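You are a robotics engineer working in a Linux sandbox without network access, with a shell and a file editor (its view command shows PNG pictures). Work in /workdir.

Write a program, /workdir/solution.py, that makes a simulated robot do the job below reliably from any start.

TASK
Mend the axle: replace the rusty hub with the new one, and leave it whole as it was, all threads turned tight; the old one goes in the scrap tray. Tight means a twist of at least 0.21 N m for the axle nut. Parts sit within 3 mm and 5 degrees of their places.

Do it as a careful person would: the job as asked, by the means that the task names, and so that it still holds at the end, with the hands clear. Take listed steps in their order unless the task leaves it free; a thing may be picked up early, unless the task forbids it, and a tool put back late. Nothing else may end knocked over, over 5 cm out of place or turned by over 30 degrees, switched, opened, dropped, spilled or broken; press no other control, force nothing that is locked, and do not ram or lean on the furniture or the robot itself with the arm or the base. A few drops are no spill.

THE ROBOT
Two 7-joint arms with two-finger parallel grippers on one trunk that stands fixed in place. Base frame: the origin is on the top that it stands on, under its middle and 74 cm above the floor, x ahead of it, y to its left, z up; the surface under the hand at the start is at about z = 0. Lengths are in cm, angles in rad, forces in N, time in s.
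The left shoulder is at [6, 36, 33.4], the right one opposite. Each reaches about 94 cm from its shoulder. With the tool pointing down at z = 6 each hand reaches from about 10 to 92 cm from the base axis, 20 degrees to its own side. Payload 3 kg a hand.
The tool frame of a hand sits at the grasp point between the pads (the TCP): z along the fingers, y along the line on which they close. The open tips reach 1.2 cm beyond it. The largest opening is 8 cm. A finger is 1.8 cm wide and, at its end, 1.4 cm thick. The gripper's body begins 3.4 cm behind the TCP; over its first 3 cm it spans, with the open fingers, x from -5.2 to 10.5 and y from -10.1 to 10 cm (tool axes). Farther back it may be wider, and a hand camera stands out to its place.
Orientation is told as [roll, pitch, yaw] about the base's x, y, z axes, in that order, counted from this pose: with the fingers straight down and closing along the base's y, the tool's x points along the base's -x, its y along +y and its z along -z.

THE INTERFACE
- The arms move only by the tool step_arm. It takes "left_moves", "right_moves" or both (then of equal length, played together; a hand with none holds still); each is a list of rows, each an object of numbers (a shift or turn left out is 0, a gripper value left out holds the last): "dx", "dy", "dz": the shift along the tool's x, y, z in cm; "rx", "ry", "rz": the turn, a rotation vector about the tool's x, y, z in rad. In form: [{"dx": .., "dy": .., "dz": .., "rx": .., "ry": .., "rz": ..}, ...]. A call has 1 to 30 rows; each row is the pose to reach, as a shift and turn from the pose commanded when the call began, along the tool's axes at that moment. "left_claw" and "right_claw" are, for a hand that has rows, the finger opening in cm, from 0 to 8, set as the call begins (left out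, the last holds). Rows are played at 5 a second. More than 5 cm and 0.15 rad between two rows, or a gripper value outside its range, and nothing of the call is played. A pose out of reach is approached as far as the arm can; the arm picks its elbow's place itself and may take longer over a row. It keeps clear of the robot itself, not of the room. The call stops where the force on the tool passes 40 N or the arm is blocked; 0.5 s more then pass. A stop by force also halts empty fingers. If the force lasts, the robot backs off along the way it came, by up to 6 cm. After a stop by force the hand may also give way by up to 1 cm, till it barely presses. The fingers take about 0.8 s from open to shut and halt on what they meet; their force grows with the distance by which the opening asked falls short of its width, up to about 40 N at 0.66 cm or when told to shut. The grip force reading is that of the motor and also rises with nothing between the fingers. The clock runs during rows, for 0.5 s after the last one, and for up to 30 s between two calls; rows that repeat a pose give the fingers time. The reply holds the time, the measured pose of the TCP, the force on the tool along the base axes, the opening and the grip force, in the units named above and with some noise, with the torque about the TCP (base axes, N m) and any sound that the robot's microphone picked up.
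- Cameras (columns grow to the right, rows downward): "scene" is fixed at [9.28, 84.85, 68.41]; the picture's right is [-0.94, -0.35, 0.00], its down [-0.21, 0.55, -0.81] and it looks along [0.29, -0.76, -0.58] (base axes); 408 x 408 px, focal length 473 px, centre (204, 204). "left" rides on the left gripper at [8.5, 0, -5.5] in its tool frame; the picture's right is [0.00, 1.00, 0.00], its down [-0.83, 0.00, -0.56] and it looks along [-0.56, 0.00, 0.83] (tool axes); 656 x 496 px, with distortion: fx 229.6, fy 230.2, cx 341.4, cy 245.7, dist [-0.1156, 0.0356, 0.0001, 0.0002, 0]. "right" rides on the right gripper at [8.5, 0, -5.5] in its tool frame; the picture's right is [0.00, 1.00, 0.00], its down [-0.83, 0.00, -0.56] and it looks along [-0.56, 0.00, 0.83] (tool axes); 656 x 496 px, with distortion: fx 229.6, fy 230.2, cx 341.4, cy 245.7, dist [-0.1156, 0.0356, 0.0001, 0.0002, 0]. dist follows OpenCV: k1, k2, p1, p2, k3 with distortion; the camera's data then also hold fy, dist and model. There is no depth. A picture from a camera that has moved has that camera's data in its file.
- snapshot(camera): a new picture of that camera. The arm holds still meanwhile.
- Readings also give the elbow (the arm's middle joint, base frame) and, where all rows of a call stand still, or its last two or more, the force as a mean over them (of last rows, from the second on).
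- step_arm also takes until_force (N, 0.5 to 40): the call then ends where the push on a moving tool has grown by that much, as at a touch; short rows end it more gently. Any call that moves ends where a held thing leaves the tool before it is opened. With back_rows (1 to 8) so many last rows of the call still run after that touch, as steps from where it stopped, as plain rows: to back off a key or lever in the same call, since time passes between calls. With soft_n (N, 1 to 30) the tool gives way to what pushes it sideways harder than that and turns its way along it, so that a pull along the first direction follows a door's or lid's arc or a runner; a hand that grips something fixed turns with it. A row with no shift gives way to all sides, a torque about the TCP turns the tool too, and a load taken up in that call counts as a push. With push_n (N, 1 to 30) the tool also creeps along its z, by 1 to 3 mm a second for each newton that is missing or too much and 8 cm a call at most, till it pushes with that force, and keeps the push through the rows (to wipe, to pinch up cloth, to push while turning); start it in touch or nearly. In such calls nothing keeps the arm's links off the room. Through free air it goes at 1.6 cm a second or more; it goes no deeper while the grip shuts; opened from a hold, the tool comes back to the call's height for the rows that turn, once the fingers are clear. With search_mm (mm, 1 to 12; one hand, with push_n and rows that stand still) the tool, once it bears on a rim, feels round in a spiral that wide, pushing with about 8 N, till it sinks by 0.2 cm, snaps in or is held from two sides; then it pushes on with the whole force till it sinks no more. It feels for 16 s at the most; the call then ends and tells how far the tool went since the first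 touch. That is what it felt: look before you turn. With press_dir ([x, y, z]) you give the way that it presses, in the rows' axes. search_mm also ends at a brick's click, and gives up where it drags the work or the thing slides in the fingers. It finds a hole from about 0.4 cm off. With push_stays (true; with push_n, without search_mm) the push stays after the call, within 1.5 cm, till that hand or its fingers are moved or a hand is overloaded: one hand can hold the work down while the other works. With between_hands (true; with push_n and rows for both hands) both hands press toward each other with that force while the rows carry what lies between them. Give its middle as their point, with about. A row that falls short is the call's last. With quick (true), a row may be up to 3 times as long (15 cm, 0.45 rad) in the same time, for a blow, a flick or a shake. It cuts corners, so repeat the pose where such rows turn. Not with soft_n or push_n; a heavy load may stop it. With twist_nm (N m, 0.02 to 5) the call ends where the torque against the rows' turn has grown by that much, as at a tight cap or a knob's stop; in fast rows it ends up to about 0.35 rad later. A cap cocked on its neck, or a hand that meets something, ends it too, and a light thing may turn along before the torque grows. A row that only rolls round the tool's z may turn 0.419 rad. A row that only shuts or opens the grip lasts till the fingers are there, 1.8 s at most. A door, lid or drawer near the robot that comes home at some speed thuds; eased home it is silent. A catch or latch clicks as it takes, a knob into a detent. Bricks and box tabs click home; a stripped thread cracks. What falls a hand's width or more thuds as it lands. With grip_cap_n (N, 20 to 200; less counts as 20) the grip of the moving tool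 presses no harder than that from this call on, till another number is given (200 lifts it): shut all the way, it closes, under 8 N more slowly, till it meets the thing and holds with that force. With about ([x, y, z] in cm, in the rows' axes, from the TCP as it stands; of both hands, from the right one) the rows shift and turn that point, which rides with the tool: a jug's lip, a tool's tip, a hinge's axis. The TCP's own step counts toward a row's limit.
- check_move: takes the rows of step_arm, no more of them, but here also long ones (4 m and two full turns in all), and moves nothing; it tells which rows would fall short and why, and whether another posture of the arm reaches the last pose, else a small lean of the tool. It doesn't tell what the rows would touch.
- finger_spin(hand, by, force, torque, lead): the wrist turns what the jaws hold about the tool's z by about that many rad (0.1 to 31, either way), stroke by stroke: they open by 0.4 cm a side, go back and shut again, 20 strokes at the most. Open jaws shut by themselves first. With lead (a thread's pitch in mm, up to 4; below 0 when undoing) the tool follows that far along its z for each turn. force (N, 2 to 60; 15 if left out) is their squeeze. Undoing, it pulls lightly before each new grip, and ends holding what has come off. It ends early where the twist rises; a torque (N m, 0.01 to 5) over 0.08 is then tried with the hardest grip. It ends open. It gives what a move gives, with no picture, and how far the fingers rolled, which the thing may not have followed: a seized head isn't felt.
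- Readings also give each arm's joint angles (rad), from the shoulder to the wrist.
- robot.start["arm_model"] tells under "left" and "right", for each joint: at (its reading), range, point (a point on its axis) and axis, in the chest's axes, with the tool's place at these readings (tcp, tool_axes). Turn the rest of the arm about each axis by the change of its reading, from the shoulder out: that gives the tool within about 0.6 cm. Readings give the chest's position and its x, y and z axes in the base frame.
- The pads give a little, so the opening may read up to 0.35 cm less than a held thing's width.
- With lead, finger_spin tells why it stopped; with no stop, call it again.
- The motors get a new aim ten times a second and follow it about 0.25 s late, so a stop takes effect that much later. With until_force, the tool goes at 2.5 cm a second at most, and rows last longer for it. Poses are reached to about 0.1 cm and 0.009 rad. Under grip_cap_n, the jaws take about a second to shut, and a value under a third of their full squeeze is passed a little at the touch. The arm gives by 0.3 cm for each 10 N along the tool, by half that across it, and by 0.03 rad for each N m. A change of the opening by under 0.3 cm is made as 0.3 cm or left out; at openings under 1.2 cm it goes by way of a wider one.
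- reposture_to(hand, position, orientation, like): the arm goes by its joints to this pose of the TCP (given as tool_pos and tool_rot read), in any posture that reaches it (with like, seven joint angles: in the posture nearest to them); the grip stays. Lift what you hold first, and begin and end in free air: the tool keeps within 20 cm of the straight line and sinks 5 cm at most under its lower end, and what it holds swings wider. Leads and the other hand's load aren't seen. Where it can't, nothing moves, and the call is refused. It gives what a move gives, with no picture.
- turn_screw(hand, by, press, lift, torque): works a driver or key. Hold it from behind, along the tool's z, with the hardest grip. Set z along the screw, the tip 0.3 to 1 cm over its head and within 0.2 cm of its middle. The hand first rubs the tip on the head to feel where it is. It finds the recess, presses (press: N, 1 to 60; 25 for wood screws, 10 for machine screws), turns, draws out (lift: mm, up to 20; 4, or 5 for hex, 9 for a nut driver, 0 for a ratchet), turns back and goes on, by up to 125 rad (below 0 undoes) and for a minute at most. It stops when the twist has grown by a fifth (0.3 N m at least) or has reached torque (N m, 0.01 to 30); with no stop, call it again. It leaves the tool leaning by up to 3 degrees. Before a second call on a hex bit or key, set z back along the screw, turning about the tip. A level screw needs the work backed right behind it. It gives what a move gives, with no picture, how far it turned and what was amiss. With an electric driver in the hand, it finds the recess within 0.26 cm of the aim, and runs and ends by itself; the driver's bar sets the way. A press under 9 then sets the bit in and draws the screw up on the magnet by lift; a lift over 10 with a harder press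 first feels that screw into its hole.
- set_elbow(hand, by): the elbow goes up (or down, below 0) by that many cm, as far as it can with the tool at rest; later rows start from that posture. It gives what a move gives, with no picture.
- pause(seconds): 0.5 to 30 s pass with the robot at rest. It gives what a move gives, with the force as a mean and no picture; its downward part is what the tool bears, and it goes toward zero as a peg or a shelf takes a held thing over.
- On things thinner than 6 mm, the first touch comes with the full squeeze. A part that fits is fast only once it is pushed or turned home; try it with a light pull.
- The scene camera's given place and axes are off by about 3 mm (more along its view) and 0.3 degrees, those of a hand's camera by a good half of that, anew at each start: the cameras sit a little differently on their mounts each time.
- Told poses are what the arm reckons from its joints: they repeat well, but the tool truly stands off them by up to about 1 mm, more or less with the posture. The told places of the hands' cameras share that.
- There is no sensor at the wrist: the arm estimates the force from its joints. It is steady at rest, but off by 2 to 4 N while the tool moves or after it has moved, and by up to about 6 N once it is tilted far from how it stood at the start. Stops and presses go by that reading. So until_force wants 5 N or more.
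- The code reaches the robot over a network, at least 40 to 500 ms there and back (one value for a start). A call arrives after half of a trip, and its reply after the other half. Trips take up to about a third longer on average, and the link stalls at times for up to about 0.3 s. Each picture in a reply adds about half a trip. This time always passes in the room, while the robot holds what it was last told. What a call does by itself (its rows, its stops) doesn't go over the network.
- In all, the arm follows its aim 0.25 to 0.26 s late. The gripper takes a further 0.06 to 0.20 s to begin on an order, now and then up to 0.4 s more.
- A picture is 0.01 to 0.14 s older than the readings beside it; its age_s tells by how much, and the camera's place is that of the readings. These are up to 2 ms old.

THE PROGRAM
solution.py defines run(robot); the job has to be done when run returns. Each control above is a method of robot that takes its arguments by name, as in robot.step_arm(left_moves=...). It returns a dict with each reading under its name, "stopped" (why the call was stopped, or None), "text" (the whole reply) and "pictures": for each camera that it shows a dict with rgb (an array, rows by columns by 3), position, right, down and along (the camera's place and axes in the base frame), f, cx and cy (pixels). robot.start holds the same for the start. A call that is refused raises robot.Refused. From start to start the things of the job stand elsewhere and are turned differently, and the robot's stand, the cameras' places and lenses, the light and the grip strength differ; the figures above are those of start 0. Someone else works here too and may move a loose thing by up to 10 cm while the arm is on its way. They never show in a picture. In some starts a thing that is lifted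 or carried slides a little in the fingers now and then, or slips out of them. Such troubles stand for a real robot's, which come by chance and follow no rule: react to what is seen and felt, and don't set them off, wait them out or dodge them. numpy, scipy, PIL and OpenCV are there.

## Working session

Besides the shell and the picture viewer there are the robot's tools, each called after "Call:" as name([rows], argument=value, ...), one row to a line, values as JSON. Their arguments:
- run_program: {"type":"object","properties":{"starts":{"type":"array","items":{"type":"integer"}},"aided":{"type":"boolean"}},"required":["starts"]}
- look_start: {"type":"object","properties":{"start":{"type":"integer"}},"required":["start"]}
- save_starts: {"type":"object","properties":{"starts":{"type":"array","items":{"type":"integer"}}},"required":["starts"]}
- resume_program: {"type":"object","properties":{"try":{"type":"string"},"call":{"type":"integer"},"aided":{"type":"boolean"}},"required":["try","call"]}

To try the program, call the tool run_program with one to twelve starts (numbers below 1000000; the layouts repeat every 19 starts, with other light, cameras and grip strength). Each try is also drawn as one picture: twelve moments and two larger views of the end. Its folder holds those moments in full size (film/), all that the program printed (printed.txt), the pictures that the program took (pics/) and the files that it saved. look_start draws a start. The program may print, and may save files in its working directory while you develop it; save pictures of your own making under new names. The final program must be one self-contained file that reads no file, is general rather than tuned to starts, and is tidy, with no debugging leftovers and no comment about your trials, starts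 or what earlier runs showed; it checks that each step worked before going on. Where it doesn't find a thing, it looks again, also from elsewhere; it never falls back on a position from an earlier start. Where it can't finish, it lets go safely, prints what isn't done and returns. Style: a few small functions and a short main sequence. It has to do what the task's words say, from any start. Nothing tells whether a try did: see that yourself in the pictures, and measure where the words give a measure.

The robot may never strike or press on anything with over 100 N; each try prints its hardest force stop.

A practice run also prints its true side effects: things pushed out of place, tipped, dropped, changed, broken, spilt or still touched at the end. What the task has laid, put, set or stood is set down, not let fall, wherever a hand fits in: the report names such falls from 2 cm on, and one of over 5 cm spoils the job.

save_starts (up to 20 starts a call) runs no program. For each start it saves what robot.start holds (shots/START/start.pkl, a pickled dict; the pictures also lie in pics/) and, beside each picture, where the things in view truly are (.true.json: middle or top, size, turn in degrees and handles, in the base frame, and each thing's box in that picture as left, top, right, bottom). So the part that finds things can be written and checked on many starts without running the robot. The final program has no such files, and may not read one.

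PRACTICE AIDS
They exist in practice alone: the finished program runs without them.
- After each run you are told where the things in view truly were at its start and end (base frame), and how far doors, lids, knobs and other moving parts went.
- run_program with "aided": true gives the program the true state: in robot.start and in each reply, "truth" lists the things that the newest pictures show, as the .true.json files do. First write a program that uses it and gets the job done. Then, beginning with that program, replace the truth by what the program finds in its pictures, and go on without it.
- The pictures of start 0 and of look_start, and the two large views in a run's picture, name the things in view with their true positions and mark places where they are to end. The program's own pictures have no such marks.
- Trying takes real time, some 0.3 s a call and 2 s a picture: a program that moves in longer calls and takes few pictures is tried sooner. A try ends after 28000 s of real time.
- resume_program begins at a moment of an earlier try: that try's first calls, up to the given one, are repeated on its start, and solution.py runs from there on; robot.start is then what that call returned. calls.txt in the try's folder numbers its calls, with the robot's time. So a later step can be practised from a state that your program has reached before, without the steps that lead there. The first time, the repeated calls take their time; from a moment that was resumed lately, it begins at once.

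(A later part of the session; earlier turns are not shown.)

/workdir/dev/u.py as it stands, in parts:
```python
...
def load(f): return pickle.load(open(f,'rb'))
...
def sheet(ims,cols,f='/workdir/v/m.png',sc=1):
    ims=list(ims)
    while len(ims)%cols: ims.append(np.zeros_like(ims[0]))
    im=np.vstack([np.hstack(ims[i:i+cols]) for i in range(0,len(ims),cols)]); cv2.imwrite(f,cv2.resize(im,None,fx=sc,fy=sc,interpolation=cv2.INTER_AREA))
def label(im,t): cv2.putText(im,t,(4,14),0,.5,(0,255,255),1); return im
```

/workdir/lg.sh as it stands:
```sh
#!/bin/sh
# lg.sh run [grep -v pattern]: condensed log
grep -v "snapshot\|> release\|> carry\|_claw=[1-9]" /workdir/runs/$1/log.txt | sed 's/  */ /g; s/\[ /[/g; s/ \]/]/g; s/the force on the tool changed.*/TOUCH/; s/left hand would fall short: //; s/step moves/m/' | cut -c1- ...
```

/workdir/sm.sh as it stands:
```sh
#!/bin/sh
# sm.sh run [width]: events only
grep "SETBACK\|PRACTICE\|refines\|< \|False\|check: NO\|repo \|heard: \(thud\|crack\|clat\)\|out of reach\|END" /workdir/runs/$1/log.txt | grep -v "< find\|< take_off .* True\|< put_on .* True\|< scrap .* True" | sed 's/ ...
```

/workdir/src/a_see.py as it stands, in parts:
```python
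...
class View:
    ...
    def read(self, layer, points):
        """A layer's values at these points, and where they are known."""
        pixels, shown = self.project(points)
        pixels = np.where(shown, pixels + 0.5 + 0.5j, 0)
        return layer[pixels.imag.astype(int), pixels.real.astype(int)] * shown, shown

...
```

Call:
run_program(starts=[58,59,60,62], aided=true)

```text
start 58: the program ran to its end; ended at 404 s after 104 calls; force stops 0; side effects: none; picture: runs/027_start58/film.png
truly, at the start (base frame, cm): new hub middle [26.6, 41.8, 2.6], turned -60.0 degrees; dust cap middle [30.0, 9.0, 13.7], turned -90.0 degrees; rusty hub middle [30.0, 9.0, 8.8], turned -90.0 degrees; scrap tray top [19.1, -15.2, 0.4], turned -118.0 degrees; wheel hub leaflet middle [52.1, 39.7, 13.3], turned -86.0 degrees; rust loosener can middle [63.0, -34.0, 11.0], turned -110.0 degrees
truly, at the end (base frame, cm): new hub middle [26.6, 41.8, 2.6], turned -60.0 degrees; thrust spacer middle [32.0, 4.3, 10.3], turned -75.0 degrees; axle nut middle [45.5, -6.0, 0.7], turned -64.0 degrees; dust cap middle [48.4, 7.0, 2.2], turned -78.0 degrees; rusty hub middle [30.0, 9.0, 8.8], turned -90.0 degrees; scrap tray top [19.1, -15.2, 0.4], turned -118.0 degrees; scrap tray middle [19.1, -15.2, 1.8], turned -118.0 degrees; wheel hub leaflet middle [52.1, 39.7, 13.3], turned -86.0 degrees
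spacer: it slipped out of the fingers
Stopped: no hand can get at the spacer. Not done: take_off spacer, scrap rusty hub, put_on new hub, put_on spacer, put_on nut, put_on cap

start 59: the program ran to its end; ended at 1366 s after 574 calls; force stops 0; side effects: none; picture: runs/027_start59/film.png
truly, at the start (base frame, cm): new hub middle [39.6, 33.0, 2.6], turned -24.0 degrees; dust cap middle [35.0, 9.0, 13.7], turned -90.0 degrees; rusty hub middle [35.0, 9.0, 8.8], turned -90.0 degrees; scrap tray top [42.3, -19.9, 0.4], turned -56.0 degrees; wheel hub leaflet middle [62.2, 38.3, 13.3], turned -91.0 degrees; scrap tray middle [42.3, -19.9, 1.8], turned -56.0 degrees
truly, at the end (base frame, cm): new hub middle [39.1, 13.1, 8.8], turned 68.0 degrees; thrust spacer middle [35.4, -4.9, 0.5], turned -79.0 degrees; axle nut middle [26.0, -6.7, 0.7], turned 34.0 degrees; dust cap middle [53.0, 5.5, 2.2], turned -102.0 degrees; rusty hub middle [42.5, -19.8, 3.0], turned -126.0 degrees; scrap tray top [42.3, -19.9, 0.4], turned -56.0 degrees
rusty hub: it slipped out of the fingers
solution.py:224: RuntimeWarning: invalid value encountered in divide
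  return total / np.maximum(count, 0.6 * readings[0][1].shape[-1] * min(len(readings), 2))
rusty hub: the fingers met something
rusty hub: it is no longer there
rusty hub: it is no longer there
rusty hub: the arm did not get there
rusty hub: the arm did not get there
rusty hub: it is no longer there
new hub: it slipped out of the fingers
Stopped: no hand can get at the new hub. Not done: put_on new hub, put_on spacer, put_on nut, put_on cap

start 60: the program ran to its end; ended at 741 s after 311 calls; force stops 0; side effects: none; picture: runs/027_start60/film.png
truly, at the start (base frame, cm): new hub middle [24.3, 32.6, 2.6], turned -122.0 degrees; dust cap middle [30.0, 9.0, 13.7], turned -90.0 degrees; rusty hub middle [30.0, 9.0, 8.8], turned -90.0 degrees; scrap tray top [41.4, -12.4, 0.4], turned -96.0 degrees; wheel hub leaflet middle [52.3, 32.9, 13.3], turned -85.0 degrees; scrap tray middle [41.4, -12.4, 1.8], turned -96.0 degrees; rust loosener can middle [63.0, -34.0, 11.0], turned -110.0 degrees
truly, at the end (base frame, cm): new hub middle [24.3, 32.6, 2.6], turned -122.0 degrees; thrust spacer middle [53.6, 3.0, 0.5], turned 33.0 degrees; axle nut middle [44.7, 4.0, 0.7], turned -146.0 degrees; dust cap middle [24.0, -7.0, 2.2], turned -102.0 degrees; rusty hub middle [40.7, -8.2, 3.4], turned -45.0 degrees; scrap tray top [41.4, -12.4, 0.4], turned -96.0 degrees
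nut: it slipped out of the fingers
rusty hub: the fingers met something
rusty hub: it slipped out of the fingers
solution.py:224: RuntimeWarning: invalid value encountered in divide
  return total / np.maximum(count, 0.6 * readings[0][1].shape[-1] * min(len(readings), 2))
rusty hub: the arm did not get there
rusty hub: the arm did not get there
Stopped: no hand can get at the rusty hub. Not done: scrap rusty hub, put_on new hub, put_on spacer, put_on nut, put_on cap

start 62: the program ran to its end; ended at 836 s after 345 calls; force stops 0; side effects: none; picture: runs/027_start62/film.png
truly, at the start (base frame, cm): new hub middle [44.6, 18.3, 2.6], turned -105.0 degrees; dust cap middle [27.6, 6.4, 13.7], turned -135.0 degrees; rusty hub middle [27.6, 6.4, 8.8], turned -135.0 degrees; scrap tray top [24.2, -17.2, 0.4], turned -100.0 degrees; wheel hub leaflet middle [63.6, 4.7, 13.3], turned -133.0 degrees; washer fluid pitcher middle [40.4, 58.7, 7.5], turned -130.0 degrees
truly, at the end (base frame, cm): new hub middle [27.6, 6.3, 8.8], turned -44.0 degrees; thrust spacer middle [44.8, 34.9, 0.5], turned -101.0 degrees; axle nut middle [42.1, -16.5, 0.7], turned 4.0 degrees; dust cap middle [42.8, -28.3, 2.2], turned 171.0 degrees; rusty hub middle [24.2, -17.2, 3.0], turned -169.0 degrees; scrap tray top [24.2, -17.2, 0.4], turned -100.0 degrees; rust loosener can middle [20.5, -47.4, 11.0], turned -155.0 degrees; washer fluid pitcher middle [40.4, 58.7, 7.5], turned -130.0 degrees; brake cleaner can middle [14.8, -54.4, 9.8], turned -123.0 degrees
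cap: it slipped out of the fingers
rusty hub: the arm did not get there
spacer: it slipped out of the fingers
Stopped: no hand can get at the spacer. Not done: put_on spacer, put_on nut, put_on cap
```

```bash
cd /workdir; for s in 58 59 60 62; do echo "== $s"; ./sm.sh 027_start$s 140 | awk '/check: NO/{n++; if(n>1) next} !/check: NO/{n=0} {print}'; done
```

```text
== 58
 11 20.8 refines 0.66/0 0.39/0 0.88/0
 66 323.3 repo [47.97 36.03 42.] [0. 0. -0.] F [1. -2. -0.] op 6.32 q [-0. -0.4 0. 2.3 -0. 1.3 -0.] 
 79 344.1 PRACTICE DROP spacer at [31.92 5.08 16.42]
 81 349.6 SETBACK it slipped out of the fingers
 90 367.9 refines [41. 57. 0.] 0.00/90 0.89/90 0.83/90 0.90/90 0.51/90 0.24/50 0.21/45 0.12/46
 90 367.9 < recognise spacer True at [41.88 55.71 1.79] tilt 90 ERR [9.88 51.41 -8.51] T 38
103 400.9 SETBACK no hand can get at the spacer
104 403.8 END cpu 13.294784693
== 59
 11 20.2 refines 0.69/0 0.40/0 0.90/0
 81 354.9 measure tray False m=0.27 at [42.52 -19.57 1.86] tilt 0 ERR [0.22 0.33 0.06] T 0
 94 376.6 refines [42.5 -20. 0.] 0.95/0 0.95/0 0.83/0 0.79/0 0.52/0
 94 376.6 < recognise tray True at [42.32 -19.96 1.69] tilt 0 ERR [0.02 -0.06 -0.11] T 0
113 416.4 measure tray False m=0.00 at [42.32 -19.96 1.69] tilt 0 ERR [0.02 -0.06 -0.11] T 0
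125 435.5 refines [44.5 -23. 0.] 0.42/0 0.41/0 0.31/0 0.42/0 0.41/0
125 435.5 < recognise tray False (true [42.3, -19.9, 1.8] tilt 0)
134 450.1 refines [41. -18. 0.] 0.57/0 0.56/0 0.36/0 0.56/0 0.52/0
134 450.1 < recognise tray True at [40.47 -17.22 1.68] tilt 0 ERR [-1.83 2.68 -0.12] T 0
134 450.1 < scrap rusty hub False at [42.4 -19.95 3.05] tilt 0 ERR [0. -0.05 0.05] T 0
135 450.1 measure tray False m=0.28 at [40.47 -17.22 1.68] tilt 0 ERR [-1.83 2.68 -0.12] T 0
147 471.6 refines [40.5 -17. 0.] 0.55/0 0.55/0 0.55/0 0.53/0 0.21/0
147 471.6 < recognise tray True at [40.27 -16.92 1.7] tilt 0 ERR [-2.03 2.98 -0.1] T 0
155 487.4 PRACTICE DROP rusty hub at [42.42 -19.82 6.36]
157 491.9 SETBACK it slipped out of the fingers
182 547.6 refines [45.5 -13.5 0.] 0.34/180 0.25/180 0.36/180 0.28/180 0.28/180 0.11/27 0.12/46 0.11/47
182 547.6 < recognise rusty hub True at [43.32 -14.75 2.57] tilt 180 ERR [0.82 5.05 -0.43] T 0
189 563.4 SETBACK the fingers met something
193 566.0 measure tray False m=0.29 at [40.71 -17.47 1.69] tilt 0 ERR [-1.59 2.43 -0.11] T 0
205 587.0 refines [44.5 -23. 0.] 0.43/0 0.43/0 0.44/0 0.30/0 0.43/0
205 587.0 < recognise tray False (true [42.3, -19.9, 1.8] tilt 0)
229 642.4 refines [46. -26. 0.] 0.34/0 0.33/0 0.34/0 0.25/0 0.37/0
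229 642.4 < recognise tray False (true [42.3, -19.9, 1.8] tilt 0)
238 656.8 refines [41. -18. 0.] 0.52/0 0.52/0 0.49/0 0.35/0 0.35/0
238 656.8 < recognise tray True at [40.72 -17.71 1.71] tilt 0 ERR [-1.58 2.19 -0.09] T 0
241 665.5 check: NO left hand would fall short: row 5, 6 (row 5: the arm would meet the robot's body; short by 5.8 cm and 1.92 rad; another 
247 677.6 measure rusty hub False m=0.16 at [43.05 -15.48 2.62] tilt 180 ERR [0.55 4.32 -0.38] T 0
247 677.6 SETBACK it is no longer there
250 681.2 measure rusty hub False m=0.16 at [43.05 -15.48 2.62] tilt 180 ERR [0.55 4.32 -0.38] T 0
264 703.3 refines [38.5 -15. 0.] 0.13/90 0.15/90 0.17/90 0.14/90 0.13/90 0.14/45 0.13/46 0.13/45
264 703.3 < recognise rusty hub False (true [42.5, -19.8, 3.0] tilt 0)
279 747.0 check: NO left hand would fall short: row 1, 2, 3, 4, 5 (row 1: the arm is stretched; short by 0.4 cm and 0.07 rad; no clear postu
284 747.0 refines [78. 10.5 0.] 0.10/90 0.06/90 0.14/90 0.00/90 0.02/90 0.00/28 0.00/27 0.00/46
284 747.0 < recognise rusty hub False (true [42.5, -19.8, 3.0] tilt 0)
294 769.1 refines [45.5 -13.5 0.] 0.33/180 0.19/180 0.34/180 0.33/180 0.14/180 0.12/45 0.10/30 0.09/44
294 769.1 < recognise rusty hub True at [43.25 -14.86 2.97] tilt 180 ERR [0.75 4.94 -0.03] T 0
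302 784.4 measure rusty hub False m=0.13 at [43.27 -14.27 2.99] tilt 180 ERR [0.77 5.53 -0.01] T 0
302 784.4 SETBACK it is no longer there
305 788.2 measure rusty hub False m=0.19 at [43.27 -14.27 2.99] tilt 180 ERR [0.77 5.53 -0.01] T 0
321 821.9 refines [75. -22. 0.] 0.00/90 0.00/90 0.00/90 -0.00/90 -0.00/90 0.00/15 0.00/28 0.00/28
321 821.9 < recognise rusty hub False (true [42.5, -19.8, 3.0] tilt 0)
331 842.0 refines [38.9 -14.73 0.19] 0.16/90 0.16/90 0.16/90 0.12/90 0.08/90 0.14/46 0.14/45 0.14/28
331 842.0 < recognise rusty hub False (true [42.5, -19.8, 3.0] tilt 0)
343 870.6 refines [36.5 0. 0.] 0.06/90 0.08/90 0.07/90 0.06/90 0.05/90 0.02/28 0.02/46 0.03/46
343 870.6 < recognise rusty hub False (true [42.5, -19.8, 3.0] tilt 0)
359 917.1 check: NO left hand would fall short: row 1, 2, 3, 4, 5 (row 1: the arm is stretched; short by 0.4 cm and 0.07 rad; no clear postu
364 917.1 refines [78. 10.5 0.] 0.00/90 0.06/90 0.00/90 0.03/90 0.07/90 0.02/44 0.00/46 0.00/44
364 917.1 < recognise rusty hub False (true [42.5, -19.8, 3.0] tilt 0)
375 940.4 refines [45.5 -13.5 0.] 0.28/180 0.24/180 0.18/180 0.11/180 0.24/180 0.12/47 0.09/46 0.13/30
375 940.4 < recognise rusty hub False (true [42.5, -19.8, 3.0] tilt 0)
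396 1002.9 step moves=12 [50.33 -8.98 35.95] [-0. 0.6 -0.76] F [-0. 0. 1.] op 7.96 left hand out of reach, approached as far as the arm can:
396 1002.9 SETBACK the arm did not get there
411 1026.9 refines [39.31 -14.45 0.19] 0.19/180 0.18/180 0.19/180 0.16/180 0.18/180 0.14/29 0.13/47 0.10/29
411 1026.9 < recognise rusty hub False (true [42.5, -19.8, 3.0] tilt 0)
420 1044.5 refines [46. -13.5 0.] 0.14/90 0.12/90 0.12/90 0.17/180 0.12/90 0.07/45 0.11/46 0.07/30
420 1044.5 < recognise rusty hub False (true [42.5, -19.8, 3.0] tilt 0)
435 1082.8 check: NO left hand would fall short: row 2, 3, 4, 5 (row 2: the arm is stretched; short by 1.3 cm and 0.279 rad; no clear postur
440 1082.8 refines [77.5 10.5 0.] 0.10/90 0.00/90 0.00/90 0.00/90 0.00/90 0.00/47 0.01/29 0.00/29
440 1082.8 < recognise rusty hub False (true [42.5, -19.8, 3.0] tilt 0)
458 1135.9 step moves=12 [50.34 -8.99 35.94] [0. 0.6 -0.76] F [0. 0. 2.] op 7.96 left hand out of reach, approached as far as the arm can: r
458 1135.9 SETBACK the arm did not get there
473 1159.3 refines [39.73 -14.17 0.19] 0.05/180 0.06/180 0.08/180 0.14/180 0.14/180 0.13/46 0.12/45 0.14/29
473 1159.3 < recognise rusty hub False (true [42.5, -19.8, 3.0] tilt 0)
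494 1215.3 refines [45.5 -13.5 0.] 0.25/180 0.26/180 0.30/180 0.32/180 0.34/180 0.11/47 0.08/46 0.07/15
494 1215.3 < recognise rusty hub True at [43.57 -15.21 2.79] tilt 180 ERR [1.07 4.59 -0.21] T 0
495 1215.3 measure tray False m=0.00 at [41.42 -18.46 1.54] tilt 0 ERR [-0.88 1.44 -0.26] T 0
507 1240.0 refines [44.5 -23. 0.] 0.44/0 0.44/0 0.44/0 0.41/0 0.43/0
507 1240.0 < recognise tray False (true [42.3, -19.9, 1.8] tilt 0)
516 1254.2 refines [38. -22.5 0.] 0.43/0 0.43/0 0.28/0 0.18/0 0.44/0
516 1254.2 < recognise tray False (true [42.3, -19.9, 1.8] tilt 0)
525 1268.5 refines [41. -18. 0.] 0.56/0 0.56/0 0.49/0 0.56/0 0.22/0
525 1268.5 < recognise tray True at [40.29 -16.93 1.7] tilt 0 ERR [-2.01 2.97 -0.1] T 0
529 1274.2 measure rusty hub False m=0.08 at [43.57 -15.21 2.79] tilt 180 ERR [1.07 4.59 -0.21] T 0
529 1274.2 SETBACK it is no longer there
532 1277.6 measure rusty hub False m=0.11 at [43.57 -15.21 2.79] tilt 180 ERR [1.07 4.59 -0.21] T 0
544 1296.3 refines [37.5 -16. 0.] 0.36/180 0.48/180 0.14/90 0.46/180 0.16/90 0.13/45 0.11/46 0.11/45
544 1296.3 < recognise rusty hub True at [38.03 -18.62 2.99] tilt 180 ERR [-4.47 1.18 -0.01] T 0
556 1319.5 PRACTICE DROP new hub at [35.38 11.37 21.77]
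558 1328.6 SETBACK it slipped out of the fingers
572 1354.3 refines [51.5 43. 0.] 0.52/90 0.31/90 0.35/90 0.38/90 0.00/180 0.06/53 0.03/16 0.03/45
572 1354.3 < recognise new hub True at [52.46 43.05 6.06] tilt 90 ERR [13.36 29.95 -2.74] T 42
573 1364.9 SETBACK no hand can get at the new hub
574 1366.3 END cpu 152.063765171
== 60
 11 18.1 refines 0.42/0 0.94/0 0.73/0
 57 284.1 PRACTICE DROP nut at [45.05 3.45 5.26]
 59 288.1 SETBACK it slipped out of the fingers
 74 311.6 refines [44.5 4. 0.] 0.92/0 0.92/0 0.92/0 0.92/0 0.92/0 0.92/0 0.91/0 0.92/0
 74 311.6 < recognise nut True at [44.67 3.97 0.7] tilt 0 ERR [-0.03 -0.03 -0.] T 0
 95 347.1 measure tray False m=0.00 at [41.24 -12.42 1.61] tilt 0 ERR [-0.16 -0.02 -0.19] T 0
108 367.4 refines [41.5 -12.5 0.] 0.96/0 0.96/0 0.95/0 0.94/0 0.40/0
108 367.4 < recognise tray True at [41.33 -12.46 1.77] tilt 0 ERR [-0.07 -0.06 -0.03] T 0
128 403.7 measure tray False m=0.00 at [41.33 -12.46 1.77] tilt 0 ERR [-0.07 -0.06 -0.03] T 0
140 419.4 refines [41.5 -9. 0.] 0.56/0 0.56/0 0.49/0 0.56/0 0.26/0
140 419.4 < recognise tray True at [41.74 -8.64 1.78] tilt 0 ERR [0.34 3.76 -0.02] T 0
140 419.4 < scrap rusty hub False at [41.46 -12.55 3.1] tilt 0 ERR [-0.04 -0.05 0.1] T 0
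159 446.3 measure tray False m=0.00 at [41.76 -8.71 1.77] tilt 0 ERR [0.36 3.69 -0.03] T 0
171 463.4 refines [41.5 -12. 0.] 0.88/0 0.66/0 0.79/0 0.79/0 0.38/0
171 463.4 < recognise tray True at [41.34 -12.4 1.77] tilt 0 ERR [-0.06 -0. -0.03] T 0
171 463.4 < scrap rusty hub False at [41.26 -8.39 3.04] tilt 0 ERR [-0.14 -0.09 -0.36] T 8
178 476.9 SETBACK the fingers met something
192 493.4 PRACTICE DROP rusty hub at [41.31 -8.73 6.71]
194 499.1 SETBACK it slipped out of the fingers
208 518.3 refines [43. 26.5 0.] 0.19/90 0.07/90 0.20/90 0.03/90 0.09/90 0.01/25 0.03/47 0.00/16
208 518.3 < recognise rusty hub False (true [40.7, -8.2, 3.4] tilt 8)
249 616.7 step moves=12 [50.42 -8.91 35.84] [0. 0.6 -0.76] F [2. 2. -2.] op 6.79 left hand out of reach, approached as far as the arm can: r
249 616.7 SETBACK the arm did not get there
264 638.7 refines [42. 35.5 0.] 0.14/90 0.15/90 0.00/180 0.13/90 0.07/90 0.01/43 0.01/30 0.01/16
264 638.7 < recognise rusty hub False (true [40.7, -8.2, 3.4] tilt 8)
292 705.9 step moves=12 [50.32 -9.05 36.04] [-0. 0.6 -0.75] F [2. 4. -2.] op 7.99 left hand out of reach, approached as far as the arm can: 
292 705.9 SETBACK the arm did not get there
307 727.8 refines [42. 34.5 0.] 0.16/90 0.16/90 0.31/90 0.11/90 0.15/90 0.02/47 0.01/11 0.01/28
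307 727.8 < recognise rusty hub True at [42.93 36.46 6.11] tilt 90 ERR [2.23 44.66 2.71] T 8
310 739.4 SETBACK no hand can get at the rusty hub
311 740.6 END cpu 60.779281101
== 62
 11 18.7 refines 0.40/0 0.92/0 0.71/0
 34 71.3 PRACTICE DROP cap at [42.53 -19.07 13.42]
 36 75.8 SETBACK it slipped out of the fingers
 61 127.7 refines [43. -28.5 0.] 0.86/0 0.85/168 0.30/90 0.32/97 0.27/90 0.85/13 0.84/13 0.85/11
 61 127.7 < recognise cap True at [42.91 -28.16 2.13] tilt 0 ERR [0.11 0.14 -0.07] T 180
 78 356.5 check: NO left hand would fall short: row 5, 6, 7, 8 (row 5: the arm would meet the robot's body; short by 0.8 cm and 1.641 rad; a
106 405.1 measure tray False m=0.00 at [24.34 -17.25 1.74] tilt 0 ERR [0.14 -0.05 1.34] T None
119 426.9 refines [24.5 -17. 0.] 0.96/0 0.96/0 0.96/0 0.96/0 0.44/0
119 426.9 < recognise tray True at [24.23 -17.11 1.7] tilt 0 ERR [0.03 0.09 -0.1] T 0
139 465.1 measure tray False m=0.00 at [24.23 -17.11 1.7] tilt 0 ERR [0.03 0.09 -0.1] T 0
152 484.2 refines [25.5 -9.5 0.] 0.31/0 0.20/0 0.32/0 0.17/0 0.10/0
152 484.2 < recognise tray False (true [24.2, -17.2, 1.8] tilt 0)
153 484.2 check: NO left hand would fall short: row 1, 2 (row 1: the arm would meet the other arm; short by 1.3 cm and 0.017 rad; no clear p
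162 499.5 refines [23.5 -21. 0.] 0.40/0 0.40/0 0.35/0 0.43/0 0.27/0
162 499.5 < recognise tray False (true [24.2, -17.2, 1.8] tilt 0)
171 512.9 refines [28. -17.5 0.] 0.47/0 0.46/0 0.48/0 0.38/0 0.37/0
171 512.9 < recognise tray False (true [24.2, -17.2, 1.8] tilt 0)
192 558.0 refines [25. -13. 0.] 0.42/0 0.49/0 0.47/0 0.49/0 0.37/0
192 558.0 < recognise tray False (true [24.2, -17.2, 1.8] tilt 0)
201 571.4 refines [25. -17. 0.] 0.43/0 0.35/0 0.45/0 0.45/0 0.26/0
201 571.4 < recognise tray False (true [24.2, -17.2, 1.8] tilt 0)
210 584.5 refines [27.5 -14.5 0.] 0.39/0 0.25/0 0.39/0 0.23/0 0.41/0
210 584.5 < recognise tray False (true [24.2, -17.2, 1.8] tilt 0)
236 644.4 refines [20.5 -16.5 0.] 0.40/0 0.47/0 0.45/0 0.45/0 0.35/0
236 644.4 < recognise tray False (true [24.2, -17.2, 1.8] tilt 0)
245 658.0 refines [30.5 -18.5 0.] 0.46/0 0.47/0 0.20/0 0.34/0 0.34/0
245 658.0 < recognise tray False (true [24.2, -17.2, 1.8] tilt 0)
249 662.5 check: NO left hand would fall short: row 1, 2, 3 (row 1: the arm would meet the other arm; short by 0.8 cm and 0.209 rad; another
260 678.3 refines [18. -16. 0.] 0.41/0 0.42/0 0.42/0 0.41/0 0.31/0
260 678.3 < recognise tray False (true [24.2, -17.2, 1.8] tilt 0)
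267 700.6 step moves=12 [50.29 -9.01 35.99] [-0. 0.6 -0.76] F [-2. 1. 3.] op 6.78 left hand out of reach, approached as far as the arm can: 
267 700.6 SETBACK the arm did not get there
282 721.4 refines [28.5 -17.5 0.] 0.47/0 0.47/0 0.46/0 0.46/0 0.38/0
282 721.4 < recognise tray False (true [24.2, -17.2, 1.8] tilt 0)
291 734.7 refines [25. -14. 0.] 0.48/0 0.44/0 0.45/0 0.45/0 0.38/0
291 734.7 < recognise tray False (true [24.2, -17.2, 1.8] tilt 0)
301 749.6 refines [25. -17.5 0.] 0.43/0 0.51/0 0.35/0 0.38/0 0.20/0
301 749.6 < recognise tray True at [27.29 -17.64 1.72] tilt 0 ERR [3.09 -0.44 -0.08] T 0
330 801.6 PRACTICE DROP spacer at [44.9 34.92 2.86]
332 805.4 SETBACK it slipped out of the fingers
341 821.0 refines [44. -7. 0.] 0.00/90 0.00/90 0.78/90 0.39/90 0.84/90 0.07/45 0.13/54 0.05/46
341 821.0 < recognise spacer True at [46.37 -7.58 1.86] tilt 90 ERR [1.57 -42.48 1.36] T 0
344 834.8 SETBACK no hand can get at the spacer
345 836.1 END cpu 46.872571686
```

```bash
cd /workdir; cat > dev/t15.py <<'E'
exec(open('/workdir/dev/u.py').read())
ims=[]
for run,lo,hi in (('027_start62',37,61),('027_start62',333,341),('027_start58',82,90),('027_start59',559,572)):
    for f in sorted(glob.glob(f'runs/{run}/v*.pkl')):
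        n=int(f[-7:-4])
        if lo<=n<=hi:
            d=load(f); im=cv2.imdecode(d['png'],1)[...,::-1].copy(); ims.append(label(cv2.resize(im,(328,248),interpolation=cv2.INTER_AREA),f"{run[-2:]} {n} {d['stack'][-1]}"))
sheet(ims,5); print(len(ims))
E
python3 dev/t15.py; ./lg.sh 027_start62 130 | sed -n '/^ 36 /,/^ 61 /p' | head -30
```

```text
16
 36 75.8 m=7 [42.51 -19.04 7.29] [-0. -0. -1.38] F [-2. 0. -1.] op 0.0 practice: it left the tool
 36 75.8 SETBACK it slipped out of the fingers
 36 75.8 > recover cap 
 38 78.9 m=4 [42.46 -19.09 12.31] [-0. -0. -1.38] F [-2. 0. 1.] op 1.59 
 38 78.9 > find cap 
 40 82.8 m=13 [40.34 -20.33 25.96] [0. 0.6 -2.58] F [1. -0. 0.] op 1.59 q [0.8 0.5 0.4 1.6 -0.8 1.3 -1.] 
 42 89.5 m=24 [32.95 48.44 44.99] [0. 0.09 0.24] F [-2. 0. -0.] op 1.59 q [-0.1 -0.8 -0.2 2.4 -0.2 1.6 -0.] 
 43 91.5 m=5 [32.05 60.07 48.04] [0. 0. 0.7] F [-1. -0. 0.] op 1.59 
 43 91.5 > calibrate 
 44 97.4 stepR moves=24 [27.63 6.45 20.98] [-0. 0.55 1.1] F [-1. -0. 0.] op 8.01 q [0.7 0.3 0.4 2. -0.1 1.4 0.1] 
 45 98.6 stepR moves=1 [27.73 6.47 20.96] [-0. 0.55 1.09] F [-1. -0. -0.] op 8.01 
 47 102.4 stepR moves=12 [27.65 6.41 20.98] [0.01 0. -0.1] F [-2. 0. 1.] op 8.01 
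 49 108.7 stepR moves=24 [27.62 6.41 20.94] [0.01 0. 2.75] F [-2. 1. 0.] op 8.01 q [0.7 -0. 0.4 2.4 0. 0.7 -1.7] 
 50 110.4 stepR moves=4 [27.64 6.42 20.99] [-0. -0. 3.1] F [-1. -0. -0.] op 8.01 
 52 113.9 stepR moves=10 [27.63 6.36 20.95] [-0. -0. 2.1] F [-3. -1. -1.] op 8.01 
 54 117.4 stepR moves=10 [27.54 6.44 20.99] [-0. -0. 1.1] F [-1. 1. -1.] op 8.01 
 55 117.4 axle [27.65 6.35 -0.03] [0.06 -0.06 -0.02] [-0.01 0.06 0.05 -0. 0. 0.]
 57 123.0 stepR moves=16 [45.18 -20.84 18.05] [0. 0. 1.3] F [-2. 0. -0.] op 8.01 q [0.5 -0.1 -0.1 2.6 -0. 0.6 -0.9] 
 60 127.7 stepR moves=14 [37.04 -23.05 18.02] [-0. -0. 2.4] F [-0. 1. 0.] op 8.01 q [0.6 -0.4 -0.3 2.9 -0.2 0.6 -1.9] 
 61 127.7 refines [43. -28.5 0.] 0.86/0 0.85/168 0.30/90 0.32/97 0.27/90 0.85/13 0.84/13 0.85/11
```

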